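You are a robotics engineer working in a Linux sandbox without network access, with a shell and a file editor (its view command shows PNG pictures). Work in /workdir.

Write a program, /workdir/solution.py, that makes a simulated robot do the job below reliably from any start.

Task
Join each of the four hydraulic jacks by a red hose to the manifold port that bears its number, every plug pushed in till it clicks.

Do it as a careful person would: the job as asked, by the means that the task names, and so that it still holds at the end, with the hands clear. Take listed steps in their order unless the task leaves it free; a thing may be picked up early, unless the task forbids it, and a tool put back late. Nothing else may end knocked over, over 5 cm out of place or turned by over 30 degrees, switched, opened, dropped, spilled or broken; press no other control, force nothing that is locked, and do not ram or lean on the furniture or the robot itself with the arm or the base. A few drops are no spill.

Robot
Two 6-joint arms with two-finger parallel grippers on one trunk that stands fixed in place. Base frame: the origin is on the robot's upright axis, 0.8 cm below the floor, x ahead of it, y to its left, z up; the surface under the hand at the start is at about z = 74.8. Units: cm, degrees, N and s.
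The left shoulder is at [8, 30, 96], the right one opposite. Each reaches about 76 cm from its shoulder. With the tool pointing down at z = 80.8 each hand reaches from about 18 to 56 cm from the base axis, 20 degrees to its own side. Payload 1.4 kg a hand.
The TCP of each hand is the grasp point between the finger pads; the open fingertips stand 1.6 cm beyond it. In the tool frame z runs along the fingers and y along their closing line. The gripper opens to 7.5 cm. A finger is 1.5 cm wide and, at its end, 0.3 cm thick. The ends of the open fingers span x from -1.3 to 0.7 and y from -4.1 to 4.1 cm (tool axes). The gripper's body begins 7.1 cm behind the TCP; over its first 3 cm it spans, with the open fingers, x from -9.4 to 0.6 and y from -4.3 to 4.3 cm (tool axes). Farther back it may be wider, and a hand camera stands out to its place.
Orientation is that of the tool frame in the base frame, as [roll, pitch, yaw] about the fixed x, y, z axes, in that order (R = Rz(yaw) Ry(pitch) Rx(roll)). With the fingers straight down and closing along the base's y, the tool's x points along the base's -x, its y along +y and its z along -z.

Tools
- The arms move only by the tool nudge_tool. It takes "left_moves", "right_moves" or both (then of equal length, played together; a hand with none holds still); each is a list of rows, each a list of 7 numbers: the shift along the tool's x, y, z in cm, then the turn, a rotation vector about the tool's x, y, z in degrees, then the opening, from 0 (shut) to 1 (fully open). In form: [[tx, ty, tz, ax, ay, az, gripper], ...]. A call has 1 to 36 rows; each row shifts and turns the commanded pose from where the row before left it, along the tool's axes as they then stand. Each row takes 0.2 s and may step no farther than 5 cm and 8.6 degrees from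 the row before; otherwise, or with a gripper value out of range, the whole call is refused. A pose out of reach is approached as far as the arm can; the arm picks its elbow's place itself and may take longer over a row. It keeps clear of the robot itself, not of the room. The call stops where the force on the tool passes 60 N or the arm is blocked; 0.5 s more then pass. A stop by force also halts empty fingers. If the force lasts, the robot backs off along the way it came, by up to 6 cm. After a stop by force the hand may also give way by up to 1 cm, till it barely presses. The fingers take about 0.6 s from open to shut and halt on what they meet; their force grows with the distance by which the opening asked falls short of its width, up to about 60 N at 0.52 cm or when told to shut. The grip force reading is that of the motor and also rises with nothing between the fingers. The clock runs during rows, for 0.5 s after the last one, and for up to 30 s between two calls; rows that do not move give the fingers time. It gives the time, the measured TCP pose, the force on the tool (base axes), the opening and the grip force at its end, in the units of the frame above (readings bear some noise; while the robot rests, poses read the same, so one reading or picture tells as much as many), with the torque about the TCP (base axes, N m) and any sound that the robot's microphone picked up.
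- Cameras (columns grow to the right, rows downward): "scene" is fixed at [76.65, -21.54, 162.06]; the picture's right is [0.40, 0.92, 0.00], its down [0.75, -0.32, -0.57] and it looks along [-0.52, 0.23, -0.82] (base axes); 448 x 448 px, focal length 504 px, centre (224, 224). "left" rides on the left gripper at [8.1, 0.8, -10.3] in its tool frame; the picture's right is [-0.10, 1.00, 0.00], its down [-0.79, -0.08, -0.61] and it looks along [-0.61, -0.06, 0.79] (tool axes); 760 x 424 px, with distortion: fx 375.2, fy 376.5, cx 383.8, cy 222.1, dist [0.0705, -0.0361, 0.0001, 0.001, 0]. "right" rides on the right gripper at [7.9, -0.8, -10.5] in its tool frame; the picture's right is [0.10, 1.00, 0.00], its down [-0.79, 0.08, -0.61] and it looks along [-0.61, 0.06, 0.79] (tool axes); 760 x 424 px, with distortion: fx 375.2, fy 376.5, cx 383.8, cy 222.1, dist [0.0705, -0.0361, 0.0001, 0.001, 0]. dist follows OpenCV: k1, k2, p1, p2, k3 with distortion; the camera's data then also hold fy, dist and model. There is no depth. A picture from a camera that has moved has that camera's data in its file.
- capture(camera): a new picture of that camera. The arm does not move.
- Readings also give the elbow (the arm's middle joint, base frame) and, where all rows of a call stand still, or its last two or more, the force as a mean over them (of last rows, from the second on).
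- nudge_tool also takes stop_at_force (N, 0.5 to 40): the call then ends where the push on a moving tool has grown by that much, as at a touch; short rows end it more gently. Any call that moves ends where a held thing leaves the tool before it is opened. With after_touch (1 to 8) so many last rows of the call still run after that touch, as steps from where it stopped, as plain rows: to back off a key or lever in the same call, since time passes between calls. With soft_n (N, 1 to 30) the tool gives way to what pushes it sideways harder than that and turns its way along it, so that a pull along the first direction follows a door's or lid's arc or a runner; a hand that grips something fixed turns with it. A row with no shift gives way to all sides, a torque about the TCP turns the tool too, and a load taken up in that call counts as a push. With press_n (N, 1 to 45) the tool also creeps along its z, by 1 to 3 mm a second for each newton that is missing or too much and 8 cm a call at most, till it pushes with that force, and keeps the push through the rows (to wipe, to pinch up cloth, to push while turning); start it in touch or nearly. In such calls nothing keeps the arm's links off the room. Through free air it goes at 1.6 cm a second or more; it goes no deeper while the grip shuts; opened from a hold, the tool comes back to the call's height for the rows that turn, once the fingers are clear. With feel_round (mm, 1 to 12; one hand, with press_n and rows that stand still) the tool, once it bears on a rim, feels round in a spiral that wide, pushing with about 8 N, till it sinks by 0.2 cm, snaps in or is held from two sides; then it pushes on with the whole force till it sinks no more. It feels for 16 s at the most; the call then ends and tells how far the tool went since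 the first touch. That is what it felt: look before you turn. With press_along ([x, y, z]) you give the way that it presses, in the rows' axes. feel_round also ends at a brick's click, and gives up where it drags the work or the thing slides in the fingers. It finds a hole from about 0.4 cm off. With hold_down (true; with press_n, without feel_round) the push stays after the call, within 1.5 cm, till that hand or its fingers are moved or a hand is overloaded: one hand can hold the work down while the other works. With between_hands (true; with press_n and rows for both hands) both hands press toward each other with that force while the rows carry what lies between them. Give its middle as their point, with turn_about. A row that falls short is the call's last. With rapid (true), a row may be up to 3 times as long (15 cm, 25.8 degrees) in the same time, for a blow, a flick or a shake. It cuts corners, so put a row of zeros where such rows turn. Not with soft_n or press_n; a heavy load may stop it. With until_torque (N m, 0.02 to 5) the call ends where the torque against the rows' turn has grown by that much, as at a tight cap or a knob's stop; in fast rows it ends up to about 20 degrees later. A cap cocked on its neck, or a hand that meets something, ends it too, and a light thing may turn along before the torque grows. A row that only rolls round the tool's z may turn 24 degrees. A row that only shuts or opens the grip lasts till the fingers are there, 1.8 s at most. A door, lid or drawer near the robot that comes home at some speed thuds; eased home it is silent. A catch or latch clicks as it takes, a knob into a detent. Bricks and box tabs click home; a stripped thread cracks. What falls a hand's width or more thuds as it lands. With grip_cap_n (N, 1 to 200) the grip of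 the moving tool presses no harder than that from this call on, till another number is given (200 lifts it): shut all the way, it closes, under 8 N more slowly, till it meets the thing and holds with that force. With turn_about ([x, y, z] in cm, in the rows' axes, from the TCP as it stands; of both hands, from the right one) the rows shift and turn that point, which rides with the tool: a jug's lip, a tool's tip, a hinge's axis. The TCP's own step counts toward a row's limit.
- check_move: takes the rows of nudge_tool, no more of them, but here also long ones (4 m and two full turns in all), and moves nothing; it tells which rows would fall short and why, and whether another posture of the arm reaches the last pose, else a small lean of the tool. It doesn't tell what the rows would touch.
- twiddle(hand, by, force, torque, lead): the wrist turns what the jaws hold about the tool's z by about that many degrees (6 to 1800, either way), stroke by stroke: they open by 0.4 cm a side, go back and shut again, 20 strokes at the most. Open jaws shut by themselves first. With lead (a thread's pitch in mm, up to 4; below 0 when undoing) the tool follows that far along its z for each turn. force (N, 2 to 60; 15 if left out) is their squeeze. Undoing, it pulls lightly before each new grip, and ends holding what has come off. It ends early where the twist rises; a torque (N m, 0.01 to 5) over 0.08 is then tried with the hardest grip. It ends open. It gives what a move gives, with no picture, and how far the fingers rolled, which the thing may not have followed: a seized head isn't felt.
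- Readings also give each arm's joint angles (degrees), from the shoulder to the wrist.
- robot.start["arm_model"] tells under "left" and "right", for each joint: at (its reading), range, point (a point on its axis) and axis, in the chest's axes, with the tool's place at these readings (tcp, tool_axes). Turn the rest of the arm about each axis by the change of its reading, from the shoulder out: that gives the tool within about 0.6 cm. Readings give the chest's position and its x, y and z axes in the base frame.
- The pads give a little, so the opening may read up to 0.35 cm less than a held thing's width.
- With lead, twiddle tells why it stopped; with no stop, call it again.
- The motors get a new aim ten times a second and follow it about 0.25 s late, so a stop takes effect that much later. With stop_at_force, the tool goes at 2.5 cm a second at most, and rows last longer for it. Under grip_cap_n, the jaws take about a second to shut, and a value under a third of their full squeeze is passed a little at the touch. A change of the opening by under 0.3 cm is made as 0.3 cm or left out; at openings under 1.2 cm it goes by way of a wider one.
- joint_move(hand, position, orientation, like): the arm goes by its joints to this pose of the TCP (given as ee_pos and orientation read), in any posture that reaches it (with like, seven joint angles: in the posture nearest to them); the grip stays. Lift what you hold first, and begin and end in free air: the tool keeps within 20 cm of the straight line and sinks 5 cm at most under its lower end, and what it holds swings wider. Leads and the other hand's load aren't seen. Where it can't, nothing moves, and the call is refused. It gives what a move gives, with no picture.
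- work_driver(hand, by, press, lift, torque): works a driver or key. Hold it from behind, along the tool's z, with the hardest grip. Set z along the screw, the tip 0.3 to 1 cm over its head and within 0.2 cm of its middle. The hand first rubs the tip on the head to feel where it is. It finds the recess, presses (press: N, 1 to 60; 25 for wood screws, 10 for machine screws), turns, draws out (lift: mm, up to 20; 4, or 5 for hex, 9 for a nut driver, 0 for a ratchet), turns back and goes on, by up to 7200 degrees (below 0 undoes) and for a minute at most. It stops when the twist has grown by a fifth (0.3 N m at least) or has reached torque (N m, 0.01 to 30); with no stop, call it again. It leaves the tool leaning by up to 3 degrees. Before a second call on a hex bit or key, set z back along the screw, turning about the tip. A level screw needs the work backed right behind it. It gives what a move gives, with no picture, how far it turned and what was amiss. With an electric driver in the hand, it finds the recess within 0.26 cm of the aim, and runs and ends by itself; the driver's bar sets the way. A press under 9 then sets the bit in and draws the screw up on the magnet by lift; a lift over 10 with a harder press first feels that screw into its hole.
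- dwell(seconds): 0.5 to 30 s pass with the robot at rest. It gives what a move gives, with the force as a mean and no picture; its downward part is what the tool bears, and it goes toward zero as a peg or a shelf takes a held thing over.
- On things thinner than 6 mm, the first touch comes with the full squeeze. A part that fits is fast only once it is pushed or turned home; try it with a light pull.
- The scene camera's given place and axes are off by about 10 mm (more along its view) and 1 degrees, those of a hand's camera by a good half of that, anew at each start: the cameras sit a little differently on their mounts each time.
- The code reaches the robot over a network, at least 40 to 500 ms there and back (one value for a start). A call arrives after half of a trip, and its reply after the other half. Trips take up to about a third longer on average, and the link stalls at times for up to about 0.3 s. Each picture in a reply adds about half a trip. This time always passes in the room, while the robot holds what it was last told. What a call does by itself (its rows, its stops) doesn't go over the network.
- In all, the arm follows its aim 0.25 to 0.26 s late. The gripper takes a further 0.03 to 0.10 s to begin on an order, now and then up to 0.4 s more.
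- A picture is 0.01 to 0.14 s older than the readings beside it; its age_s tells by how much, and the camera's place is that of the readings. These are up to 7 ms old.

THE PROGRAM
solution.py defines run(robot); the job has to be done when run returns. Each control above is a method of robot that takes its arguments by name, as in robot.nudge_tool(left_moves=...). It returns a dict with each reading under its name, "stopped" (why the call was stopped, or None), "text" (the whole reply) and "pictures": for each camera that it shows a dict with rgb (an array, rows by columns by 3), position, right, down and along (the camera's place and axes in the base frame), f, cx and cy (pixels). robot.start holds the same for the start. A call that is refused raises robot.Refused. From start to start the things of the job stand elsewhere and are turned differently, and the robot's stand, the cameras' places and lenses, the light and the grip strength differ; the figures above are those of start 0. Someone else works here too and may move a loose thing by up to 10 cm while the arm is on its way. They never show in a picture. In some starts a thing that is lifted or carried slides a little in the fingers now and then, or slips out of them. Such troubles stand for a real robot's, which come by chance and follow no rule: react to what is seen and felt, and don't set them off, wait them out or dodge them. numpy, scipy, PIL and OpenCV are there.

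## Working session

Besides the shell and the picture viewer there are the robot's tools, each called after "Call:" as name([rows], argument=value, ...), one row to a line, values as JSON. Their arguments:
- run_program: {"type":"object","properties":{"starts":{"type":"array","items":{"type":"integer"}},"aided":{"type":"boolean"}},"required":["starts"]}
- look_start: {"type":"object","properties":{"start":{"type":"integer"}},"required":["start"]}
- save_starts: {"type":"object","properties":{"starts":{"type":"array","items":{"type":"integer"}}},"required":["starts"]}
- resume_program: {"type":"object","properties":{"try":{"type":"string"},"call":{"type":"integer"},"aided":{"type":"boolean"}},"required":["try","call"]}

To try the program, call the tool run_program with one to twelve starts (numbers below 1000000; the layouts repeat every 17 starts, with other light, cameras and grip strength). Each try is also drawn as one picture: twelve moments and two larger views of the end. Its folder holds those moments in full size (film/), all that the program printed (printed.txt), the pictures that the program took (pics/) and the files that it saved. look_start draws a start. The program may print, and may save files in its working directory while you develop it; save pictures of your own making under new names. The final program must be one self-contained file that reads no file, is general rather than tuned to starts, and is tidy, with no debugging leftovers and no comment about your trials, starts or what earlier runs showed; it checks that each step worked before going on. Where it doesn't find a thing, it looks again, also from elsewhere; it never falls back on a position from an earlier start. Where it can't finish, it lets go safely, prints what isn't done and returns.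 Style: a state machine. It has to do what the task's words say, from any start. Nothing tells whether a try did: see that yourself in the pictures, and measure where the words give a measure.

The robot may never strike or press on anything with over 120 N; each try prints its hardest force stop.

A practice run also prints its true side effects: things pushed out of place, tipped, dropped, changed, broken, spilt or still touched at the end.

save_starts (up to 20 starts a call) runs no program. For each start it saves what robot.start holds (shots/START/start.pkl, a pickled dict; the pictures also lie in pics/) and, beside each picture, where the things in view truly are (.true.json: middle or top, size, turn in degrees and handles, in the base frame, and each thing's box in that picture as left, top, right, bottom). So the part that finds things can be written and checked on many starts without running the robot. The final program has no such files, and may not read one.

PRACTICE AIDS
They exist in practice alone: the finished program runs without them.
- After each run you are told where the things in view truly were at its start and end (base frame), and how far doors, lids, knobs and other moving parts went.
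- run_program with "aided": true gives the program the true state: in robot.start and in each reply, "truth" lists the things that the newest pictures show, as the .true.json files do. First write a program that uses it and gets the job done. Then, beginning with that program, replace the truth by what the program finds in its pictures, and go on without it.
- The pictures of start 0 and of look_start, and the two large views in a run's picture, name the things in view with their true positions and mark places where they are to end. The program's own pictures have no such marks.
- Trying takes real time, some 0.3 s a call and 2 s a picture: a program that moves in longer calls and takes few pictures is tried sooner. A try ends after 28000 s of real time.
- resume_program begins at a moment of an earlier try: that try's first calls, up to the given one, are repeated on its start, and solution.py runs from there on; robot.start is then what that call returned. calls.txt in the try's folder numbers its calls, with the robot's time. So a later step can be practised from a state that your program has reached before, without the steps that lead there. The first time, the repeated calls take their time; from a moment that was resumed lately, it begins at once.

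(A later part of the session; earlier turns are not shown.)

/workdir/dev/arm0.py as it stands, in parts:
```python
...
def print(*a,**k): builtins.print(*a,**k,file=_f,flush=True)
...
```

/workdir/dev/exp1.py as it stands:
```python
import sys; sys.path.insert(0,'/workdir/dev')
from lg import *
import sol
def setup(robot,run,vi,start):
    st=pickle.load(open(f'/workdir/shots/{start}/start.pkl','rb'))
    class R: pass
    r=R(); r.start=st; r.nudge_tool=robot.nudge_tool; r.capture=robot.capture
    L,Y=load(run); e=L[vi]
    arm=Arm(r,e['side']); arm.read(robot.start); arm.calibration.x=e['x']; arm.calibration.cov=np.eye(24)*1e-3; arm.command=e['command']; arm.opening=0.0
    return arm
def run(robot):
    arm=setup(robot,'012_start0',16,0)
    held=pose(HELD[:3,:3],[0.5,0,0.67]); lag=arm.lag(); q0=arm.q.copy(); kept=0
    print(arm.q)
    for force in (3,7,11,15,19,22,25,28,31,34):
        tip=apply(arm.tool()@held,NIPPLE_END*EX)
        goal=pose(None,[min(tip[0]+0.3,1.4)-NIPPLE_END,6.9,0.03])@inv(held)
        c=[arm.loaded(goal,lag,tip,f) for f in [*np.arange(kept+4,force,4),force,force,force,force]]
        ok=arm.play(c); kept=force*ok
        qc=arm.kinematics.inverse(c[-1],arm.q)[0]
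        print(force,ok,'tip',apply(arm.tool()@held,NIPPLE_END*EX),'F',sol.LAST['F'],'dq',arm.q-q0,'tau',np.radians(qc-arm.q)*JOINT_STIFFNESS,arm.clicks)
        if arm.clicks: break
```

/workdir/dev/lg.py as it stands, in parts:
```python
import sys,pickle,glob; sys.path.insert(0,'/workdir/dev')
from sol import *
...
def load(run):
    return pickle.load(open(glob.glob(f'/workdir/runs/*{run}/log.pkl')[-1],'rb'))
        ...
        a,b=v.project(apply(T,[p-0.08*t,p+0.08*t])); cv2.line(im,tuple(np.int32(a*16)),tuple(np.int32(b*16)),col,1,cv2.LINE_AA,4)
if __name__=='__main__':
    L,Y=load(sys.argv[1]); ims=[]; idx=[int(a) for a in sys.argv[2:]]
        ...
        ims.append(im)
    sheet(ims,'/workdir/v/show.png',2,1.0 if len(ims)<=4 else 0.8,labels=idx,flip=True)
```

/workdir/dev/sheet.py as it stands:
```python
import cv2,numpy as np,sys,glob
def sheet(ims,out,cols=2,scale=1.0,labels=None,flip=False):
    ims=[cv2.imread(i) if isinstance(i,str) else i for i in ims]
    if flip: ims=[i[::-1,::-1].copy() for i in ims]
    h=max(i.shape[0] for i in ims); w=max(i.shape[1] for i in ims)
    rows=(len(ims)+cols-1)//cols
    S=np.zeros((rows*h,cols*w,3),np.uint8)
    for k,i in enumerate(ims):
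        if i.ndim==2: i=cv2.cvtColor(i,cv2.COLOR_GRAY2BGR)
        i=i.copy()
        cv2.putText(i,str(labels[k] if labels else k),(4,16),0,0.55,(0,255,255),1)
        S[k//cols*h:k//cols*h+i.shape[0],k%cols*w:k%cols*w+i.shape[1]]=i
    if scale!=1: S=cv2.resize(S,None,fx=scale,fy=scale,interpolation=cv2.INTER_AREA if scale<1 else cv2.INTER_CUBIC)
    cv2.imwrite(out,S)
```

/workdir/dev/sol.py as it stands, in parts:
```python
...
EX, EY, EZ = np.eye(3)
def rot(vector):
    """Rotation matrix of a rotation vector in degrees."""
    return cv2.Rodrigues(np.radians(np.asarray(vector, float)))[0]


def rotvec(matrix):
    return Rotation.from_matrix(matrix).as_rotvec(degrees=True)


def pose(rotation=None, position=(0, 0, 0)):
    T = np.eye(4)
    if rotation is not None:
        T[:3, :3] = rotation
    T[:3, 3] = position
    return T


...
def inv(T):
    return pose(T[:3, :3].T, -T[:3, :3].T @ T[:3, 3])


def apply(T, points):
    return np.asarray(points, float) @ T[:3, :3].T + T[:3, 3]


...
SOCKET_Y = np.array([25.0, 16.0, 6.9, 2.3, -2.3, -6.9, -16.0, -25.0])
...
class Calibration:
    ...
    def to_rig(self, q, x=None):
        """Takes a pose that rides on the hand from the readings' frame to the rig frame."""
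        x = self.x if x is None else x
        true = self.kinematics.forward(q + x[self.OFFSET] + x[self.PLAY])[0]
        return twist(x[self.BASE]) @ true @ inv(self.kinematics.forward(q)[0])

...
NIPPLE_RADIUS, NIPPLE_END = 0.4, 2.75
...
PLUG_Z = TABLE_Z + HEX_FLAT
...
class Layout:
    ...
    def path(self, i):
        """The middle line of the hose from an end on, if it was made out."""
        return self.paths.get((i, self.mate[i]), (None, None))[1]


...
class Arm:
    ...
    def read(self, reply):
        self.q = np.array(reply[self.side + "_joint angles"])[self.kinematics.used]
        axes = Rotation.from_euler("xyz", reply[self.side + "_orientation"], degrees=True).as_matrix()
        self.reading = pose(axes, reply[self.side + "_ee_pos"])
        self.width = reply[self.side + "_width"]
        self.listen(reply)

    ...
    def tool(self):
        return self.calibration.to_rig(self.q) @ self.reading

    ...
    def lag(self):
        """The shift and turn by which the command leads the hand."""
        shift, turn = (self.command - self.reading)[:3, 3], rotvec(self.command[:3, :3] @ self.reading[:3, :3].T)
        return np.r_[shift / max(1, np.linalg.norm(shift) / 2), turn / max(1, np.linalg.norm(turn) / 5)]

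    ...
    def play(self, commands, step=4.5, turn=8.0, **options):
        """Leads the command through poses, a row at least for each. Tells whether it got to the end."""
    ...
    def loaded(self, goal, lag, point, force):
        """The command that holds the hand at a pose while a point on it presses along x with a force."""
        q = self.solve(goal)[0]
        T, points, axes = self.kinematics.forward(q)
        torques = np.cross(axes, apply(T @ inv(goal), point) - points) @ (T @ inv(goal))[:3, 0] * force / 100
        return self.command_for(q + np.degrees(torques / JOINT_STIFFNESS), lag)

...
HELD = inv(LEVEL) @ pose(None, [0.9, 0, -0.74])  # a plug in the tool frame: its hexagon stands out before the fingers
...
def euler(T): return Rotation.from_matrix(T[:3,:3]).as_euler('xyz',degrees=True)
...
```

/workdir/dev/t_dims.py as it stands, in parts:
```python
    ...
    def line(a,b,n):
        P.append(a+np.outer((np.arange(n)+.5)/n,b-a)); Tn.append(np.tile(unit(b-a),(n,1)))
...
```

View /workdir/start0/pics/000_scene.png

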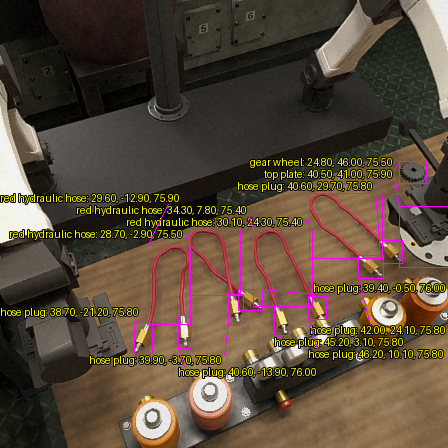

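```bash
cd /workdir && ls runs/014_start6 && grep -v "held q\|lying q" runs/014_start6/log.txt | cut -c1-230 | head -150
```

```text
calls.txt
film
film.png
log.pkl
log.txt
pics
printed.txt
solution.py
    0 c0 v-1 == locate left None
   17 c13 v3 calib [14, 4, 10, 9] [-47.92 -10.01 -78.25   0.06   0.04  -1.28  -0.04  -0.15   0.76   0.94   1.16   0.11   0.15  -0.35  -0.17   0.38   0.23   0.15]
   36 c26 v7 calib [11, 5, 6, 11] [-49.33 -10.   -78.16   0.03  -0.07  -1.29   0.04   0.44  -0.37  -2.51   0.17   3.16  -0.23   0.18  -1.37   0.66  -0.07  -0.26]
   36 c26 v7 partners [1 0 7 6] [2 3 4 5]
   36 c26 v7 == survey left None
   42 c30 v8 survey left 4 8 of 8 surplus 0 [50, 10, 50, 10, 10, 52, 52, 10] {0: 2, 1: 4, 3: 7, 5: 6, 2: 0, 4: 1, 7: 3, 6: 5}
   42 c30 v8 == choose left None
   47 c31 v8 chose 1 [-10.26 -14.68  -3.84] -10 for 6 right [(-5, 1, 6, 'r'), (-5, 4, 5, 'l'), (-5, 4, 5, 'r'), (-4, 1, 6, 'l')]
   47 c31 v8 == grasp right 6
   56 c37 v10    down [0.06 0.19 0.24]
   59 c40 v11 == carry right 6
   63 c42 v12 == align right 6
   72 c50 v16 == push right 6
   74 c51 v16   push 3 0 steady True click 0
   76 c53 v17   push 7 0 steady True click 0
   78 c55 v18   push 11 0 steady True click 0
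   80 c57 v19   push 15 0 steady True click 0
   82 c59 v20   push 19 0 steady True click 0
   86 c62 v21   push 18 25 steady True click 0
   89 c65 v22    !! right ['heard: snap', 'stopped in row 4 (right hand): the arm was blocked; the commanded pose is now the measured one'] F [-0.5, 0.7, -4.7]
   89 c65 v22   push 18 29 steady False click 1
   91 c66 v22 == release right 6
   95 c69 v23    seated 6 q 0.92 8 [ 1.56  0.02 -0.13] [1.92 2.36 0.08]
   95 c69 v23 == survey right 6
  101 c73 v24 survey right 13 6 of 7 surplus -1 [33, 33, 37, 37, 45, 45, 33] {0: 7, 1: 6, 2: 3, 4: 5, 7: 0, 6: 1, 3: 2, 5: 4}
  111 c78 v25 survey left 4 7 of 7 surplus 0 [110, 102, 110, 102, 102, 106, 106, 102] {0: 2, 1: 4, 3: 7, 5: 6, 2: 0, 4: 1, 7: 3, 6: 5}
  111 c78 v25 == choose left 6
  111 c78 v25 chose 3 [-2.19 -8.9  -3.83] 4 for 5 left [(-16, 3, 5, 'l'), (-16, 3, 5, 'r')]
  111 c78 v25 == grasp left 5
  123 c84 v27    down [0.01 0.08 0.11]
  126 c87 v28 == carry left 5
  129 c89 v29 == align left 5
  136 c95 v32 == push left 5
  138 c96 v32   push 3 0 steady True click 0
  140 c98 v33   push 7 0 steady True click 0
  142 c100 v34   push 11 0 steady True click 0
  145 c102 v35   push 15 0 steady True click 0
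  147 c104 v36   push 19 0 steady True click 0
  151 c107 v37    !! left ['heard: snap'] F [-20.1, 0.9, -1.9]
  151 c107 v37   push 18 25 steady True click 1
  153 c108 v37 == release left 5
  157 c111 v38    seated 5 q 0.95 10 [ 1.55 -0.01 -0.06] [1.46 1.44 0.13]
  157 c111 v38 == survey left 5
  163 c115 v39 survey left 14 6 of 6 surplus -1 [81, 81, 78, 78, 78, 78] {0: 1, 2: 4, 3: 5, 1: 0, 4: 2, 5: 3}
  163 c115 v39 == choose left 5
  163 c115 v39 chose 5 [-13.8    9.02  -3.86] 40 for 1 left [(-3, 5, 1, 'l'), (-2, 3, 2, 'l'), (8, 0, 7, 'r'), (11, 2, 0, 'l')]
  163 c115 v39 == grasp left 1
  176 c123 v42    down [ 0.12 -0.06  0.21]
  180 c126 v43 == carry left 1
  184 c128 v44 == align left 1
  193 c136 v48 == push left 1
  195 c137 v48   push 3 0 steady True click 0
  197 c139 v49   push 7 0 steady True click 0
  200 c141 v50   push 11 0 steady True click 0
  202 c143 v51   push 15 0 steady True click 0
  204 c145 v52    !! left ['heard: snap'] F [-17.2, 1.0, -1.6]
  204 c145 v52   push 19 0 steady True click 1
  206 c146 v52 == release left 1
  210 c149 v53    seated 1 q 0.98 9 [ 1.55 -0.02 -0.08] [ 0.92 -0.09 -0.45]
  210 c149 v53 == survey left 1
  216 c153 v54 survey left 9 5 of 5 surplus 0 [74, 24, 74, 24, 24, 24] {0: 2, 1: 4, 3: 5, 2: 0, 4: 1, 5: 3}
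  216 c153 v54 == choose left 1
  216 c153 v54 chose 3 [-6.15  4.23 -3.83] -7 for 2 left [(-15, 3, 2, 'l')]
  216 c153 v54 == grasp left 2
  227 c159 v56    down [ 0.1  -0.06  0.2 ]
  231 c162 v57 == carry left 2
  234 c164 v58 == align left 2
  244 c172 v62 == push left 2
  246 c173 v62   push 3 0 steady True click 0
  248 c175 v63   push 7 0 steady True click 0
  250 c177 v64   push 11 0 steady True click 0
  252 c179 v65   push 15 0 steady True click 0
  254 c181 v66   push 19 0 steady True click 0
  258 c184 v67    !! left ['stopped in row 3 (left hand): the arm was blocked; the commanded pose is now the measured one'] F [0.6, 0.2, -2.1]
  258 c184 v67   push 18 25 steady False click 0
  263 c187 v68    !! left ['heard: snap', 'stopped in row 4 (left hand): the arm was blocked; the commanded pose is now the measured one'] F [-4.4, 0.6, -3.3]
  263 c187 v68   push 18 29 steady False click 1
  264 c188 v68 == release left 2
  268 c191 v69    seated 2 q 0.9 7 [ 1.59 -0.03 -0.15] [ 2.09  3.03 -0.13]
  268 c191 v69 == survey left 2
  274 c195 v70 survey left 4 4 of 4 surplus -1 [88, 88, 88, 88] {0: 1, 2: 3, 1: 0, 3: 2}
  274 c195 v70 == choose left 2
  279 c196 v70 chose 0 [ -7.01 -29.07  -3.91] -12 for 7 right [(8, 0, 7, 'r'), (11, 2, 0, 'l'), (11, 3, 3, 'l'), (12, 1, 4, 'l')]
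  279 c196 v70 == grasp right 7
  290 c204 v73    down [0.17 0.12 0.21]
  293 c207 v74 == carry right 7
  296 c209 v75 == align right 7
  304 c217 v79 == push right 7
  307 c218 v79   push 3 0 steady True click 0
  309 c220 v80   push 7 0 steady True click 0
  311 c222 v81   push 11 0 steady True click 0
  313 c224 v82   push 15 0 steady True click 0
  315 c226 v83   push 19 0 steady True click 0
  319 c229 v84   push 18 25 steady True click 0
  322 c232 v85    !! right ['heard: snap', 'stopped in row 4 (right hand): the arm was blocked; the commanded pose is now the measured one'] F [-1.6, 1.3, -5.4]
  322 c232 v85   push 18 29 steady False click 1
  323 c233 v85 == release right 7
  327 c236 v86    seated 7 q 0.98 3 [ 1.55  0.01 -0.15] [-0.41  2.15 -0.2 ]
  327 c236 v86 == survey right 7
  334 c240 v87 survey right 9 1 of 3 surplus -2 [22, 22] {0: 1, 2: 3, 1: 0, 3: 2}
  343 c245 v88 survey left 3 3 of 3 surplus 0 [100, 100, 100, 100] {0: 3, 1: 2, 3: 0, 2: 1}
  343 c245 v88 == choose left 7
  343 c245 v88 chose 0 [ -2.38 -20.3   -3.79] 1 for 4 left [(-12, 0, 4, 'l'), (-9, 0, 4, 'r')]
  343 c245 v88 == grasp left 4
  355 c251 v90    down [-0.12  0.06  0.04]
  358 c254 v91 == carry left 4
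  362 c256 v92 == align left 4
  369 c262 v95 == push left 4
  371 c263 v95   push 3 0 steady True click 0
  374 c265 v96   push 7 0 steady True click 0
  376 c267 v97   push 11 0 steady True click 0
  378 c269 v98   push 15 0 steady True click 0
  381 c271 v99   push 19 0 steady True click 0
  384 c274 v100   push 18 25 steady True click 0
  388 c277 v101    !! left ['heard: snap', 'stopped in row 4 (left hand): the arm was blocked; the commanded pose is now the measured one'] F [-3.1, 1.8, -3.1]
  388 c277 v101   push 18 29 steady False click 1
  390 c278 v101 == release left 4
  393 c281 v102    seated 4 q 0.94 6 [ 1.52 -0.02 -0.03] [28.05  1.    1.15]
  393 c281 v102 == survey left 4
  400 c285 v103 Traceback (most recent call last):
  File "solution.py", line 1300, in run
    try: _run(robot)
         ~~~~^^^^^^^
  File "solution.py", line 1270, in run
    job.run()
    ~~~~~~~^^
  File "solution.py", line 948, in run
    state = state()
  File "solution.py", line 1072, in survey
    debug("survey", arm.side, view.marks_seen, len(layout.loose), "of", count, "surplus", layout.surplus, [round(layout.certainty(i)) for i in range(len(layout.ends))], layout.mate)
                                                                                                           ~~~~~^^^^^^^^^^^^^^^^^^^^^
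OverflowError: cannot convert float infinity to integer
```

```bash
cd /workdir && cat > dev/lay.py <<'EOF'
import sys; sys.path.insert(0,'/workdir/dev')
from lg import *
from PIL import Image, ImageDraw
def draw(layouts,titles,out='/workdir/v/show.png',cols=3,S=7):
    W,H=int(74*S),int(42*S); ims=[]
    for y,t in zip(layouts,titles):
        im=np.full((H,W,3),255,np.uint8)
        P=lambda p:np.int32(np.stack([(37-np.asarray(p)[...,1])*S,(7-np.asarray(p)[...,0])*S],-1))
        for x in range(-30,6,5): cv2.line(im,tuple(P([x,37])),tuple(P([x,-37])),(230,230,230))
        for k in range(8):
            cv2.rectangle(im,tuple(P([0,SOCKET_Y[k]+1.3])),tuple(P([3,SOCKET_Y[k]-1.3])),(90,90,90),-1)
        for k,(T,p) in enumerate(zip(y['ends'],y['paths'])):
            if p is not None: cv2.polylines(im,[P(p)],False,(200,0,0),2,cv2.LINE_AA)
        for k,T in enumerate(y['ends']):
            cv2.line(im,tuple(P(apply(T,-2.75*EX))),tuple(P(apply(T,2.75*EX))),(0,0,0),3)
            cv2.line(im,tuple(P(apply(T,-0.6*EX))),tuple(P(apply(T,0.6*EX))),(220,170,0) if T[2,3]<-1 else (0,160,0),9)
            cv2.putText(im,'%.1f'%(T[2,3]-PLUG_Z),tuple(P(T[:3,3])+[8,0]),0,0.35,(0,0,255))
        cv2.putText(im,str(t),(3,14),0,0.5,(0,0,0)); cv2.rectangle(im,(0,0),(W-1,H-1),(0,0,0))
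        ims.append(im)
    while len(ims)%cols: ims.append(ims[0]*0+255)
    Image.fromarray(np.vstack([np.hstack(ims[i:i+cols]) for i in range(0,len(ims),cols)])).save(out)
if __name__=='__main__':
    Ls=[];ts=[]
    for r in sys.argv[1:]:
        Y=load(r)[1]; Ls+=Y; ts+=['%s %d v%s'%(r,k,y['views']) for k,y in enumerate(Y)]
    draw(Ls,ts)
EOF
python dev/lay.py 014_start6 014_start0
```

```text
(no output)
```

View /workdir/v/show.png

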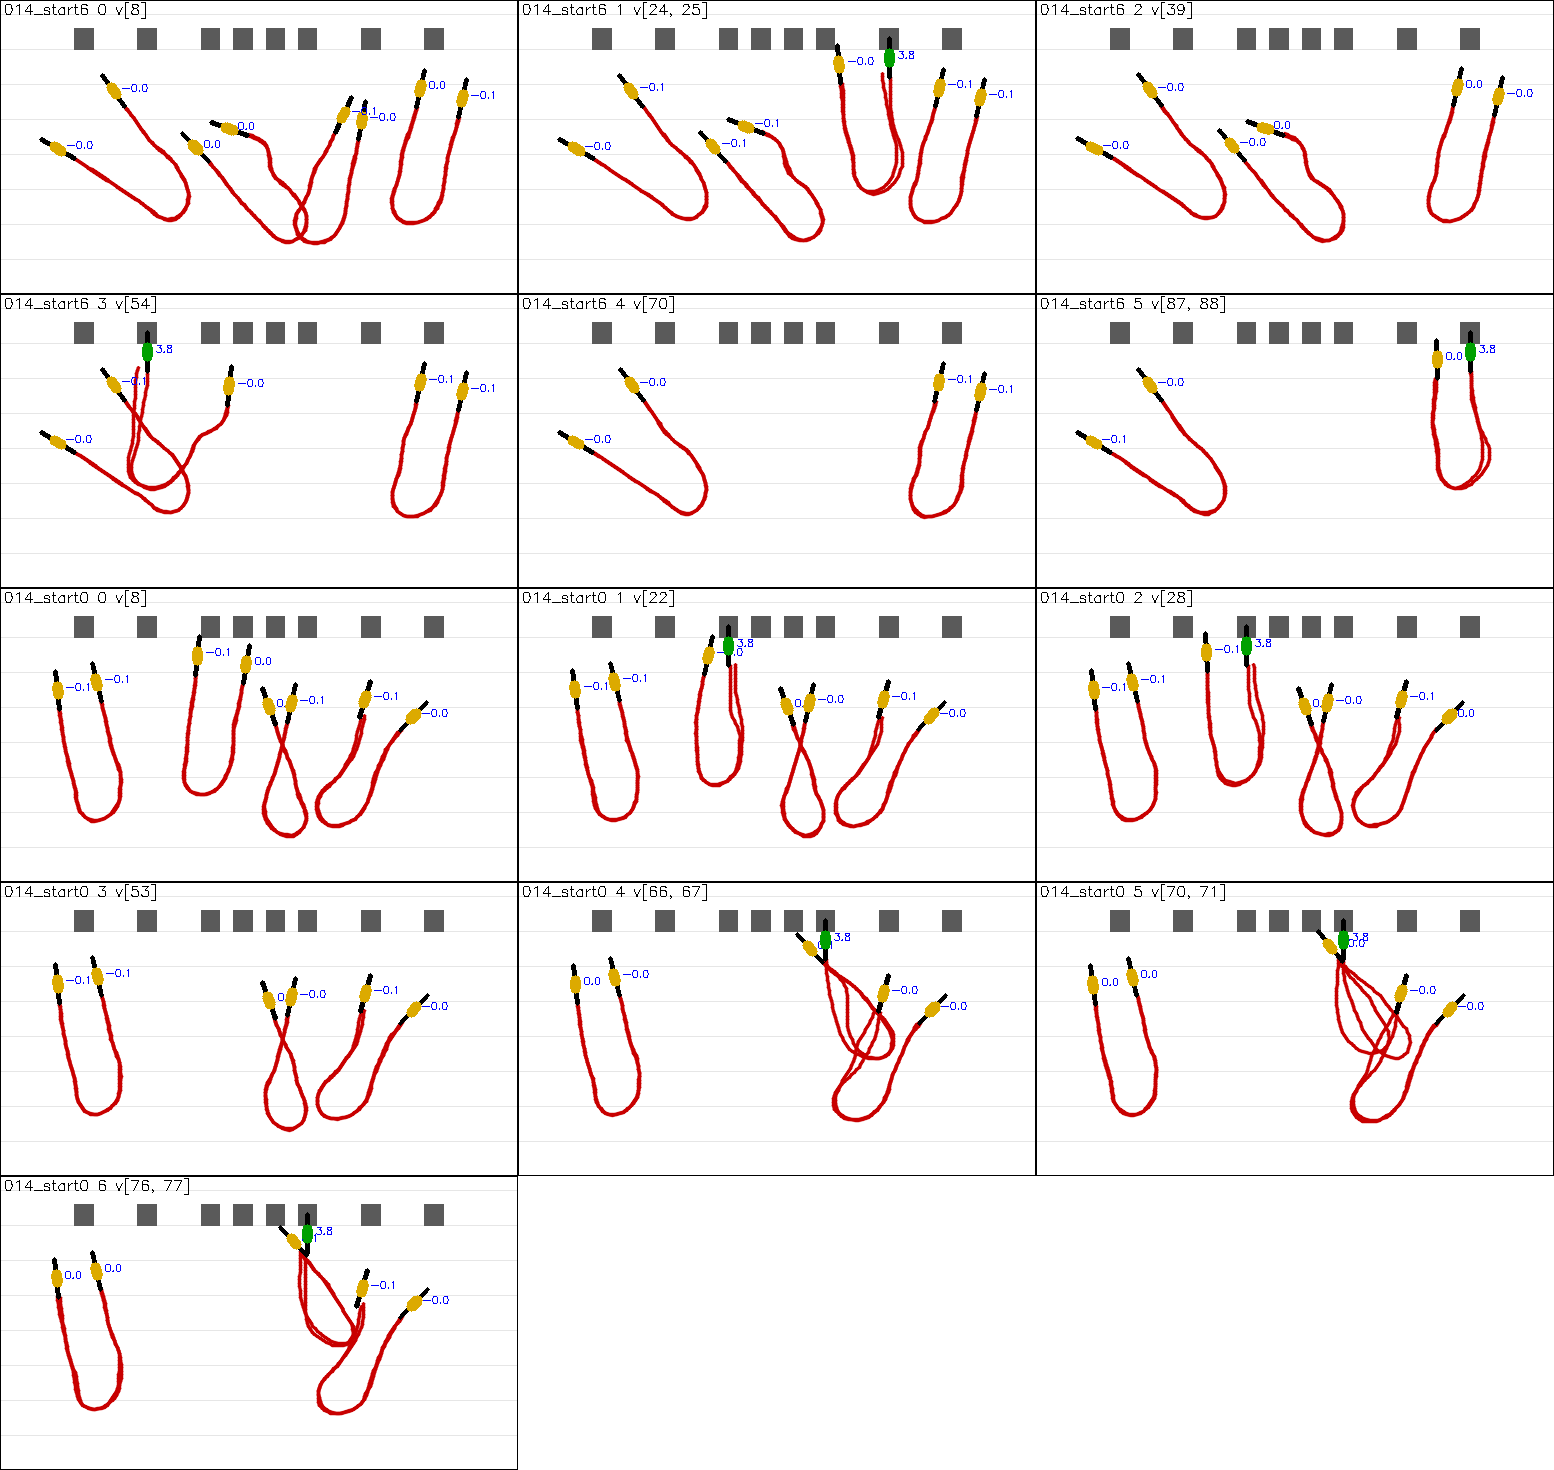

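```bash
cd /workdir && awk '/== grasp/,/== release/' runs/014_start6/log.txt | cut -c1-190 | sed -n '1,75p'
```

```text
   47 c31 v8 == grasp right 6
   50 c33 v9    lying q 0.92 7 [-10.15 -14.65  -3.74] [  0.05   1.15 -11.5 ] miss [-0.87  0.02  0.5 ] [ 1.3  -0.38  1.3 ]
   52 c35 v10    lying q 1.0 6 [-10.12 -14.68  -3.7 ] [  0.19   1.8  -11.41] miss [-0.38 -0.04  0.22] [-0.07 -0.35  0.53]
   56 c37 v10    down [0.06 0.19 0.24]
   59 c40 v11    held q 0.71 n 5 tip [-8.03  0.26 -1.43] ang [ -0.95   2.65 -11.57] H [ 0.77  0.01 -0.91] [0.24 2.26 0.22] w 2.05
   59 c40 v11 == carry right 6
   63 c42 v12    held q 0.76 n 9 tip [-2.77  0.41  3.19] ang [-0.16 -3.92 -0.88] H [ 0.66 -0.01 -0.8 ] [-0.43 -1.07 -0.32] w 2.05
   63 c42 v12 == align right 6
   65 c44 v13    held q 0.77 n 9 tip [-1.66 -0.08 -0.17] ang [-0.75  0.47  0.19] H [ 0.69 -0.   -0.84] [-0.7  -0.26 -0.17] w 2.05
   67 c46 v14    held q 0.66 n 9 tip [-0.9   0.17  0.16] ang [-0.65 -0.69 -0.31] H [ 0.63 -0.01 -0.78] [-0.77 -1.21 -0.36] w 2.05
   70 c48 v15    held q 0.82 n 8 tip [-0.6  -0.01 -0.18] ang [-0.81  0.9  -0.1 ] H [ 0.73  0.   -0.87] [-0.7   0.27 -0.01] w 2.05
   72 c50 v16    held q 0.81 n 8 tip [-0.37  0.08 -0.  ] ang [0.24 0.97 0.41] H [ 0.61  0.   -0.82] [0.42 0.59 0.05] w 2.05
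   72 c50 v16 == push right 6
   74 c51 v16   push 3 0 steady True click 0
   74 c52 v17    held q 0.72 n 8 tip [ 0.4  -0.06  0.2 ] ang [ 0.29 -1.35 -0.85] H [ 0.61 -0.02 -0.77] [ 0.24 -0.95 -0.67] w 2.05
   76 c53 v17   push 7 0 steady True click 0
   76 c54 v18    held q 0.78 n 8 tip [ 0.53 -0.05  0.18] ang [-0.26 -1.14 -0.57] H [ 0.61 -0.02 -0.77] [-0.18 -0.77 -0.48] w 2.05
   78 c55 v18   push 11 0 steady True click 0
   78 c56 v19    held q 0.82 n 8 tip [ 0.98 -0.04  0.04] ang [ 0.01  0.36 -0.6 ] H [ 0.61 -0.01 -0.83] [-0.27  0.9  -0.27] w 2.05
   80 c57 v19   push 15 0 steady True click 0
   80 c58 v20    held q 0.79 n 8 tip [ 1.04 -0.04  0.02] ang [-0.39  0.71 -0.29] H [ 0.63 -0.01 -0.84] [-0.55  1.05 -0.16] w 2.05
   82 c59 v20   push 19 0 steady True click 0
   82 c60 v21    held q 0.81 n 8 tip [ 1.05 -0.04  0.01] ang [-0.4   0.93 -0.26] H [ 0.61 -0.01 -0.84] [-0.56  1.36 -0.16] w 2.05
   86 c62 v21   push 18 25 steady True click 0
   86 c63 v22    held q 0.71 n 8 tip [ 1.28 -0.03 -0.12] ang [ 0.02  2.43 -0.12] H [ 0.74 -0.   -0.91] [-0.39  2.81  0.01] w 2.05
   89 c65 v22    !! right ['heard: snap', 'stopped in row 4 (right hand): the arm was blocked; the commanded pose is now the measured one'] F [-0.5, 0.7, -4.7]
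   89 c65 v22   push 18 29 steady False click 1
   91 c66 v22 == release right 6
  111 c78 v25 == grasp left 5
  117 c80 v26    lying q 0.88 6 [-2.12 -8.87 -3.93] [-0.74  0.05  5.85] miss [-0.9  -0.2   0.59] [-1.52  3.19 -1.41]
  119 c82 v27    lying q 0.94 6 [-2.22 -8.84 -3.89] [0.26 1.   5.54] miss [-0.17 -0.01  0.1 ] [ 0.23  0.47 -0.78]
  123 c84 v27    down [0.01 0.08 0.11]
  126 c87 v28    held q 0.71 n 6 tip [-0.18 -1.19 -1.56] ang [-0.6   0.13  6.49] H [ 0.64  0.01 -0.79] [-1.01 -0.27  0.4 ] w 2.05
  126 c87 v28 == carry left 5
  129 c89 v29    held q 0.7 n 8 tip [-2.46 -0.23  3.03] ang [-0.46 -0.56  0.65] H [ 0.5   0.01 -0.72] [-0.26 -0.34  0.28] w 2.05
  129 c89 v29 == align left 5
  132 c91 v30    held q 0.76 n 8 tip [-2.06 -0.19  0.05] ang [-0.43 -0.61 -0.69] H [ 0.65 -0.   -0.77] [-0.52 -1.12  0.34] w 2.05
  134 c93 v31    held q 0.76 n 8 tip [-0.91 -0.06 -0.06] ang [-0.55  0.46 -0.23] H [ 0.64 -0.   -0.8 ] [-0.34 -0.43  0.3 ] w 2.05
  136 c95 v32    held q 0.73 n 8 tip [-0.71 -0.01 -0.07] ang [-0.29  0.69 -0.22] H [ 0.57  0.   -0.76] [-0.07 -0.24  0.31] w 2.05
  136 c95 v32 == push left 5
  138 c96 v32   push 3 0 steady True click 0
  138 c97 v33    held q 0.82 n 8 tip [ 0.45 -0.04  0.08] ang [-0.96  0.1  -0.03] H [ 0.61 -0.01 -0.79] [-1.05  0.03  0.11] w 2.05
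  140 c98 v33   push 7 0 steady True click 0
  140 c99 v34    held q 0.77 n 7 tip [0.82 0.03 0.14] ang [ 0.12 -0.9   0.89] H [ 0.62  0.01 -0.76] [-0.23 -0.66  0.82] w 2.05
  142 c100 v34   push 11 0 steady True click 0
  142 c101 v35    held q 0.78 n 7 tip [1.   0.01 0.06] ang [ 0.48 -0.09  0.16] H [ 0.68  0.   -0.82] [-0.49 -0.23  0.7 ] w 2.05
  145 c102 v35   push 15 0 steady True click 0
  145 c103 v36    held q 0.87 n 7 tip [1.02 0.02 0.  ] ang [ 1.28  0.99 -0.11] H [ 0.64  0.01 -0.82] [0.03 0.82 0.7 ] w 2.05
  147 c104 v36   push 19 0 steady True click 0
  147 c105 v37    held q 0.8 n 7 tip [ 1.08 -0.01  0.  ] ang [ 0.71  1.07 -0.49] H [ 0.65 -0.   -0.83] [-0.84  0.65  0.34] w 2.05
  151 c107 v37    !! left ['heard: snap'] F [-20.1, 0.9, -1.9]
  151 c107 v37   push 18 25 steady True click 1
  153 c108 v37 == release left 5
  163 c115 v39 == grasp left 1
  169 c117 v40    lying q 0.81 4 [-13.7    9.17  -3.85] [-0.85  0.42 41.58] miss [-1.58 -0.22  1.02] [-1.05  2.89 -2.11]
  171 c119 v41    lying q 0.87 5 [-13.77   9.14  -3.79] [ 0.69  0.2  41.29] miss [ 0.15 -0.4  -0.1 ] [0.8  0.67 0.4 ]
  173 c121 v42    lying q 0.95 5 [-13.84   9.09  -3.76] [ 0.4   0.23 41.64] miss [ 0.15  0.06 -0.09] [-0.08 -0.07 -0.08]
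  176 c123 v42    down [ 0.12 -0.06  0.21]
  180 c126 v43    held q 0.7 n 5 tip [-12.4   -4.79  -0.88] ang [ 0.76  0.1  41.25] H [ 0.7  -0.01 -0.9 ] [ 0.45  0.43 -0.03] w 2.05
  180 c126 v43 == carry left 1
  184 c128 v44    held q 0.79 n 10 tip [-2.87 -0.06  2.71] ang [ 1.74 -2.86  1.05] H [ 0.79  0.03 -0.81] [ 1.63 -3.4   1.19] w 2.05
  184 c128 v44 == align left 1
  186 c130 v45    held q 0.67 n 10 tip [-1.92 -0.21 -0.26] ang [ 0.58  3.28 -0.74] H [ 0.61 -0.   -0.85] [ 0.93 -0.21  0.4 ] w 2.05
  189 c132 v46    held q 0.73 n 8 tip [-0.73 -0.15  0.14] ang [ 0.23 -0.99 -0.58] H [ 0.68 -0.01 -0.85] [ 0.37 -1.11  0.14] w 2.05
  191 c134 v47    held q 0.77 n 9 tip [-0.78 -0.08 -0.17] ang [ 1.58 -0.08 -0.14] H [ 0.67  0.01 -0.86] [ 1.72 -0.77  0.58] w 2.05
  193 c136 v48    held q 0.79 n 9 tip [-0.24  0.01 -0.  ] ang [ 0.5   0.12 -0.34] H [ 0.67 -0.01 -0.87] [ 0.51 -0.44  0.08] w 2.05
  193 c136 v48 == push left 1
  195 c137 v48   push 3 0 steady True click 0
  195 c138 v49    held q 0.67 n 9 tip [0.39 0.03 0.09] ang [ 0.9  -0.13  0.22] H [ 0.5   0.01 -0.78] [ 0.89 -0.05  0.48] w 2.05
  197 c139 v49   push 7 0 steady True click 0
  197 c140 v50    held q 0.68 n 7 tip [1.17 0.04 0.06] ang [ 0.7  -1.84  0.54] H [ 0.75  0.01 -0.86] [ 0.63 -1.18  0.75] w 2.05
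  200 c141 v50   push 11 0 steady True click 0
  200 c142 v51    held q 0.72 n 8 tip [ 1.25  0.02 -0.01] ang [ 0.23  0.05 -0.06] H [ 0.74  0.01 -0.88] [ 0.09 -0.49  0.41] w 2.05
  202 c143 v51   push 15 0 steady True click 0
  202 c144 v52    held q 0.81 n 8 tip [1.18 0.02 0.02] ang [ 0.91  0.25 -0.09] H [ 0.6   0.01 -0.83] [ 0.68 -0.59  0.4 ] w 2.05
```

```bash
cd /workdir && for r in runs/01[234]_*; do echo $r; grep -h "click 1" $r/log.txt | cut -c1-60 | awk '{printf "%s/%s ", $5,$6}'; echo; done; cat runs/014_start6/calls.txt | sed -n '48,66p' | cut -c1-200; python - <<'EOF'
import pickle
s=pickle.load(open('/workdir/shots/0/start.pkl','rb'))
print(s['arm_model']['left'])
EOF
```

```text
runs/012_start0

runs/013_start0

runs/014_start0
19/0 18/25 15/0 
runs/014_start12
19/0 
runs/014_start16
19/0 18/25 18/29 
runs/014_start6
18/29 18/25 19/0 18/29 18/29 18/29 
48 70.0 s capture
49 71.7 s nudge_tool
50 72.1 s capture
51 73.7 s nudge_tool
52 74.1 s capture
53 75.9 s nudge_tool
54 76.3 s capture
55 78.0 s nudge_tool
56 78.3 s capture
57 80.0 s nudge_tool
58 80.4 s capture
59 82.0 s nudge_tool
60 82.4 s capture
61 84.0 s nudge_tool
62 85.6 s nudge_tool
63 86.0 s capture
64 87.8 s nudge_tool
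65 89.4 s nudge_tool
66 90.8 s nudge_tool
{'at': [-0.2, 26.92, 0.0, 93.16, 59.64, 90.35, -0.14], 'range': [[-148.0, 173.0], [-88.0, 118.0], [0.0, 0.0], [2.0, 175.0], [-88.0, 88.0], [2.0, 178.0], [-118.0, 118.0]], 'point': [[6.0, 30.0, -4.09], [8.0, 30.0, 0.0], [8.0, 30.0, 0.0], [19.95, 30.05, 23.54], [44.16, 30.13, 16.45], [48.14, 30.15, 9.07], [44.21, 30.16, 5.52]], 'axis': [[0.0, 0.0, -1.0], [-0.0035, 1.0, 0.0], [0.0, 0.0, 0.0], [-0.0035, 1.0, 0.0], [-0.0035, 1.0, 0.0], [1.0, 0.0035, 0.0048], [-0.0048, -0.0062, 1.0]], 'slides': [False, False, False, False, False, False, False], 'tcp': [39.87, 30.23, -7.6], 'tool_axes': [[-1.0, -0.001, -0.0048], [-0.001, 1.0, 0.0062], [0.0048, 0.0062, -1.0]]}grep: runs/013_start0/log.txt: No such file or directory
```

```bash
cd /workdir && cat dev/exp_push.py | cut -c1-220; cat runs/013_start0/printed.txt | cut -c1-250; grep -v "lying q" runs/014_start16/log.txt | cut -c1-175 | awk '/== push/,/== (release|recover|align)/' | head -70
```

```text
import sys; sys.path.insert(0,'/workdir/dev')
from arm0 import *
TZ=-4.65
def euler(T): return Rotation.from_matrix(T[:3,:3]).as_euler('xyz',degrees=True)
def run(robot):
  try:
    A={s:Arm(robot,s) for s in ('left','right')}
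    A['right'].go(pose(hand_axes(5),[28,-35,100]),base=True,quiet=True)
    a=A['left']; calibrate(a,1)
    plugged=[]
    def cycle(near,k,mode,tilt=30):
        y=SOCKET_Y[k]
        a.go(pose(hand_axes(0),[-25,12,20]),opening=0,quiet=True); v=a.look(plugged=plugged); P=plugs_of(a,v.truth)
        c,h,t,_=min(P,key=lambda p:np.linalg.norm(p[0][:2]-near)); h=wrap(2*h)/2; print('plug',c,h,t)
        T=pose(rot(EZ*h),np.r_[c[:2]+[-0.2,0.5],TZ+0.95])
        def G(): 
            d=T[:3,0]; return pose(hand_axes(tilt,np.degrees(np.arctan2(d[1],d[0]))),np.r_[(T[:3,3]-0.3*d)[:2],TZ+1.75])
        a.go(shifted(G(),EZ*3.5),opening=0.5); v=a.look(tag='above',plugged=plugged)
        T,q=fit_plug(v,T,[0.5,0.5,0.15,3,3,5]); print('table',T[:3,3],euler(T),q)
        a.go(shifted(G(),EZ*0.5),step=2); a.go(G(),step=1)
        a.grip(0,4); a.go(shifted(G(),EZ*8),step=2); v=a.look(tag='lift',plugged=plugged)
        H=pose(hand_axes(tilt).T,[0.4,0,0.6])
        def held(tag,keep=0.7):
            nonlocal H
            v=a.look(tag=tag,keep=keep,plugged=plugged)
            P,q=fit_plug(v,a.tool()@H,[0.4,0.1,0.3,4,4,2]); H=inv(a.tool())@P
            print('  ',tag,v.n,'tip',apply(P,NIPPLE_END*EX)-[0,y,0],'ang',euler(P),'H',H[:3,3],euler(pose(hand_axes(tilt))@H),round(q,2))
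            return P
        held('lift')
        def at(x): return pose(None,[x-NIPPLE_END,y,0])@inv(H)
        a.go([shifted(at(-2.5),EZ*3),at(-2)],step=2); held('front',0)
        for x in (-1.4,-0.9,-0.6,-0.4,-0.3):
            a.go(at(x),step=1); held('servo')
        fw=[float(u) for u in a.reading[:3,:3].T@(a.calibration.to_rig(a.q)[:3,:3].T@EX)]
        x0,c0=a.calibration.x.copy(),a.calibration.cov.copy()
        still=[[0,0,0,0,0,0,0]]
        for x in (0.1,0.5,0.9):
            a.go(at(x),step=0.3); held('enter')
        K=a.kinematics; q0=a.q.copy(); Tq,p,ax=K.forward(q0); off=inv(Tq)@a.reading
        qc=K.inverse(a.command@inv(off),q0)[0]; print('qc-q',qc-q0)
        B=a.calibration.to_rig(a.q); tip=apply(a.reading@H,NIPPLE_END*EX); d=B[:3,:3].T@EX
        J=np.cross(ax,tip-p).T/100
        dq=np.degrees(J.T@d/np.array([80,80,80,10,10,10.]))
        print('dq/N',dq)
        for f in range(4,45,4):
            goals=[K.forward(qc+dq*g)[0]@off for g in (f-2,f)]
            r=a.send(a.rows(goals,2,4,a.command)+still*2); held('push%d'%f); print('     dq',a.q-q0,r.get('left_mean force'))
            if 'click' in r['text'] or r['stopped']: break
        if not r['stopped']:
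            a.send(a.rows([K.forward(a.q+qc-q0)[0]@off],2,4,a.command)+still*2); held('relax')
        a.go(shifted(a.tool(),[-1.5,0,0]),step=1); held('pull')
        a.go(shifted(a.tool(),[1.5,0,0]),step=1); held('back')
        a.calibration.x,a.calibration.cov=x0,c0
        a.grip(0.45,3); v=a.look(tag='open',plugged=plugged)
        a.go(shifted(a.tool(),[-2,0,7]),step=2); v=a.look(tag='after',plugged=plugged)
        for p in plugs_of(a,v.truth): print(p[0],p[3],end=';')
        print(); plugged.append(k)
    cycle([-3,10],1,0)
    cycle([-4,3],2,1)
    a.go(pose(hand_axes(0),[-25,12,20]),opening=0,quiet=True); v=a.look()
  finally:
    pickle.dump((robot.start,LOG),open('log.pkl','wb'))
[ 31.2  35.1 101.9  16.5 104.   31. ]
3 True tip [0.17 6.93 0.21] F [-0.6, -0.1, -1.7] dq [-0.1  0.1 -0.2 -1.1  0.7 -0.1] tau [-0.78 -0.11 -0.93 -0.63  0.23 -0.02] 0
7 True tip [1.15 7.   0.16] F [-5.1, 0.4, -2.7] dq [-0.6  1.1 -1.2 -2.2  1.1 -0.5] tau [-1.8  -0.61 -3.23 -1.15  0.47 -0.03] 0
11 True tip [1.47 7.08 0.19] F [-13.8, 1.5, 2.4] dq [-0.9  2.  -3.1 -0.4  1.1 -0.7] tau [-3.27 -0.41 -5.48 -2.1   0.75 -0.1 ] 0
15 True tip [1.61 7.11 0.24] F [-17.7, 0.5, 1.7] dq [-1.   2.  -3.2 -0.5  1.1 -0.8] tau [-4.05 -1.06 -6.49 -2.9   1.08 -0.11] 0
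19 True tip [1.71 7.18 0.31] F [-20.2, -1.3, 1.0] dq [-1.1  1.9 -3.2 -0.7  1.3 -0.7] tau [-4.83 -1.38 -7.78 -3.68  1.39 -0.12] 0
22 True tip [1.8  7.21 0.36] F [-21.8, -0.1, -0.4] dq [-1.2  1.9 -3.3 -0.7  1.3 -0.8] tau [-5.34 -1.67 -8.7  -4.23  1.62 -0.12] 0
25 True tip [1.88 7.24 0.36] F [-26.7, 1.8, -0.8] dq [-1.3  2.1 -3.6 -0.5  1.3 -0.8] tau [-5.92 -2.33 -9.17 -4.89  1.85 -0.15] 0
28 False tip [1.08 6.98 0.02] F [0.3, 0.6, -2.7] dq [-1.2  2.  -3.4  0.8 -0.4 -0.5] tau [ -6.69  -2.66 -10.43  -5.69   2.4   -0.2 ] 0
31 False tip [1.12 6.97 0.06] F [-3.3, 0.7, -2.5] dq [-1.7  2.1 -4.   1.5 -2.  -0.6] tau [ -6.75  -3.26 -10.73  -6.5    3.02  -0.14] 0
34 False tip [1.04 6.98 0.06] F [-4.6, 0.4, -2.7] dq [-1.8  2.  -4.1  1.9 -2.4 -1. ] tau [ -7.47  -3.54 -11.55  -7.15   3.34  -0.05] 0
   61 c54 v17 == push right 5
   62 c55 v17   push 3 0 steady True click 0
   62 c56 v18    held q 0.91 n 7 tip [0.44 0.   0.03] ang [-0.19  0.09 -0.07] H [ 0.38  0.   -0.86] [-0.03  0.48  0.08] w 2.11
   63 c57 v18   push 7 0 steady True click 0
   63 c58 v19    held q 0.87 n 7 tip [ 0.85 -0.06  0.13] ang [-0.94 -1.38 -0.63] H [ 0.37 -0.02 -0.82] [-0.55 -0.65 -0.66] w 2.11
   65 c59 v19   push 11 0 steady True click 0
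   65 c60 v20    held q 0.93 n 7 tip [ 1.02 -0.03  0.09] ang [-1.4   0.1   0.22] H [ 0.35 -0.01 -0.83] [-0.25 -0.18 -0.31] w 2.11
   66 c61 v20   push 15 0 steady True click 0
   66 c62 v21    held q 0.93 n 7 tip [ 1.14 -0.03  0.05] ang [-1.75  0.53  0.44] H [ 0.37 -0.01 -0.85] [-0.34  0.16 -0.32] w 2.11
   67 c63 v21    !! right ['heard: snap'] F [-18.8, -3.6, -2.2]
   67 c63 v21   push 19 0 steady True click 1
   69 c64 v21 == release right 5
   98 c92 v32 == push right 6
  100 c93 v32   push 3 0 steady True click 0
  100 c94 v33    held q 0.93 n 6 tip [ 0.45 -0.06  0.02] ang [15.08 -0.31 -0.05] H [ 0.54 -0.01 -0.76] [15.09  0.15 -0.6 ] w 2.0
  101 c95 v33   push 7 0 steady True click 0
  101 c96 v34    held q 0.83 n 6 tip [ 1.05 -0.1   0.12] ang [15.04 -2.09 -0.42] H [ 0.55 -0.03 -0.71] [15.08 -1.05 -0.95] w 2.0
  102 c97 v34   push 11 0 steady True click 0
  102 c98 v35    held q 0.83 n 6 tip [ 1.19 -0.06  0.06] ang [15.42 -1.16  0.24] H [ 0.59 -0.01 -0.75] [15.82 -0.7  -0.55] w 2.0
  104 c99 v35   push 15 0 steady True click 0
  104 c100 v36    held q 0.91 n 6 tip [ 1.25 -0.05  0.01] ang [15.23  0.17  0.29] H [ 0.57 -0.   -0.76] [15.99 -0.02 -0.44] w 2.0
  105 c101 v36   push 19 0 steady True click 0
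  105 c102 v37    held q 0.95 n 6 tip [ 1.25 -0.06  0.03] ang [14.32 -0.45  0.21] H [ 0.57 -0.01 -0.77] [15.11 -0.6  -0.62] w 2.0
  108 c104 v37    !! right ['heard: snap'] F [-19.3, -2.9, 5.0]
  108 c104 v37   push 18 25 steady True click 1
  109 c105 v37 == release right 6
  140 c132 v47 == push left 2
  141 c133 v47   push 3 0 steady True click 0
  141 c134 v48    held q 0.78 n 4 tip [0.42 0.02 0.06] ang [-0.2  -0.13  0.48] H [ 0.52  0.   -0.83] [-0.3   0.11  0.09] w 2.11
  142 c135 v48   push 7 0 steady True click 0
  142 c136 v49    held q 0.84 n 5 tip [0.97 0.04 0.11] ang [ 0.63 -1.26  0.8 ] H [ 0.55  0.02 -0.82] [ 0.25 -0.68  0.46] w 2.11
  144 c137 v49   push 11 0 steady True click 0
  144 c138 v50    held q 0.9 n 5 tip [1.07 0.02 0.05] ang [ 1.67  0.14 -0.11] H [ 0.57  0.01 -0.85] [ 0.64 -0.13  0.21] w 2.11
  145 c139 v50   push 15 0 steady True click 0
  145 c140 v51    held q 0.87 n 5 tip [1.13 0.01 0.03] ang [ 1.54  0.45 -0.42] H [ 0.56  0.   -0.86] [0.23 0.03 0.13] w 2.11
  146 c141 v51   push 19 0 steady True click 0
  146 c142 v52    held q 0.86 n 5 tip [ 1.2  -0.   -0.03] ang [ 1.68  1.21 -0.57] H [ 0.58 -0.   -0.88] [ 0.24  0.78 -0.03] w 2.11
  149 c144 v52   push 18 25 steady True click 0
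  149 c145 v53    held q 0.93 n 5 tip [ 1.16  0.   -0.01] ang [ 1.82  1.64 -0.51] H [ 0.52  0.   -0.86] [0.21 0.99 0.01] w 2.11
  152 c147 v53    !! left ['heard: snap', 'stopped in row 4 (left hand): the arm was blocked; the commanded pose is now the measured one'] F [-0.9, 0.9, -2.6]
  152 c147 v53   push 18 29 steady False click 1
  153 c148 v53 == release left 2
  186 c182 v67 == push left 1
  187 c183 v67   push 3 0 steady True click 0
  187 c184 v68    held q 0.85 n 6 tip [0.2  0.07 0.1 ] ang [-0.35 -0.61  0.43] H [ 0.5   0.03 -0.81] [-0.39 -0.04  0.58] w 2.11
  188 c185 v68   push 7 0 steady True click 0
  188 c186 v69    held q 0.83 n 6 tip [0.51 0.07 0.15] ang [-0.4  -1.99  0.22] H [ 0.59  0.03 -0.79] [-0.58 -1.25  0.59] w 2.11
  190 c187 v69   push 11 0 steady True click 0
  190 c188 v70    held q 0.8 n 6 tip [1.09 0.   0.09] ang [-1.62 -1.89 -0.28] H [ 0.68 -0.01 -0.84] [-1.72 -1.2  -0.06] w 2.11
  191 c189 v70   push 15 0 steady True click 0
  191 c190 v71    held q 0.84 n 5 tip [1.22 0.02 0.01] ang [-1.55 -0.66 -0.07] H [ 0.7   0.   -0.88] [-1.75 -0.59  0.12] w 2.11
  192 c191 v71   push 19 0 steady True click 0
  192 c192 v72    held q 0.87 n 5 tip [1.22 0.03 0.03] ang [-1.55 -0.54  0.  ] H [ 0.69  0.   -0.88] [-1.65 -0.6   0.21] w 2.11
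  195 c194 v72   push 18 25 steady True click 0
  195 c195 v73    held q 0.82 n 5 tip [1.21 0.01 0.02] ang [-2.36 -0.19 -0.3 ] H [ 0.64 -0.   -0.87] [-1.88 -0.35 -0.09] w 2.11
  198 c197 v73    !! left ['stopped in row 4 (left hand): the arm was blocked; the commanded pose is now the measured one'] F [-3.2, 1.3, -0.6]
  198 c197 v73   push 18 29 steady False click 0
  198 c198 v74    held q 0.98 n 6 tip [ 0.38  0.01 -0.11] ang [-1.48  3.51  0.17] H [ 0.82  0.   -0.94] [-0.4   0.6   0.54] w 2.11
  201 c200 v74    !! left ['stopped in row 4 (left hand): the arm was blocked; the commanded pose is now the measured one'] F [-3.9, 2.2, -1.1]
  201 c200 v74   push 18 33 steady False click 0
  201 c201 v75    held q 0.86 n 6 tip [ 0.2  -0.12 -0.15] ang [-2.35  4.45 -1.13] H [ 0.8  -0.01 -0.96] [-1.59  4.63 -0.08] w 2.11
  205 c203 v75    !! left ['stopped in row 4 (left hand): the arm was blocked; the commanded pose is now the measured one'] F [-11.0, 0.6, 7.4]
  205 c203 v75   push 18 37 steady False click 0
  205 c204 v76    held q 0.26 n 4 tip [0.78 0.11 0.37] ang [-12.54   2.94   1.82] H [ 0.78  0.03 -1.18] [-11.4    7.97   1.78] w 2.08
  208 c207 v77    held q 0.6 n 4 tip [ 0.66  0.05 -0.  ] ang [-10.98   4.53   1.54] H [ 0.69  0.02 -1.31] [-9.12 13.63  0.86] w 2.08
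  208 c207 v77 SETBACK the plug did not click
  208 c207 v77 == align left 1
  275 c261 v94 == push left 1
  276 c262 v94   push 3 0 steady True click 0
  276 c263 v95    held q 0.86 n 6 tip [0.09 0.03 0.13] ang [-3.76  0.61 -0.24] H [ 0.41  0.02 -0.8 ] [-3.42  0.5   0.24] w 2.08
```

```bash
cd /workdir && cat > dev/exp2.py <<'EOF'
import sys; sys.path.insert(0,'/workdir/dev')
from exp1 import setup
from lg import *
import sol
def run(robot):
    arm=setup(robot,'012_start0',16,0)
    held=pose(HELD[:3,:3],[0.5,0,0.67]); lag=arm.lag(); q0=arm.q.copy(); kept=0
    def tip(): return apply(arm.tool()@held,NIPPLE_END*EX)
    def goal(): return pose(None,[min(tip()[0]+0.3,1.4)-NIPPLE_END,6.9,0.03])@inv(held)
    def show(*a): print(*a,'t',sol.LAST['clock'],'tip',tip(),'ang',euler(arm.tool()@held),'F',sol.LAST['F'],'dq',arm.q-q0,arm.clicks)
    for force in (3,7,11,15,19):
        ok=arm.play([arm.loaded(goal(),lag,tip(),f) for f in [*np.arange(kept+4,force,4),force,force]]); kept=force
    show('19')
    for force in (23,27,31,35,39):
        along=(arm.command[:3,:3].T@arm.calibration.to_rig(arm.q)[:3,:3].T@EX).tolist()
        c=[arm.loaded(goal(),lag,tip(),f) for f in [force,force,force]]
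        rows=[];at=arm.command
        for g in c:
            sh,sp=(g-at)[:3,3],rotvec(at[:3,:3].T@g[:3,:3]); n=int(max(1,np.ceil(np.linalg.norm(sh)/4.5),np.ceil(np.linalg.norm(sp)/8)))
            rows+=[np.r_[sh@at[:3,:3]@rot(sp*k/n)/n,sp/n,0].tolist() for k in range(n)]; at=g
        r=robot.nudge_tool(left_moves=rows,press_n=force,press_along=along); arm.read(r); arm.command=at
        print([l for l in r['text'].split('\n') if not l.startswith(('left_','right_','chest','clock'))])
        show(force)
EOF
cp dev/exp2.py solution.py
```

```text
(no output)
```

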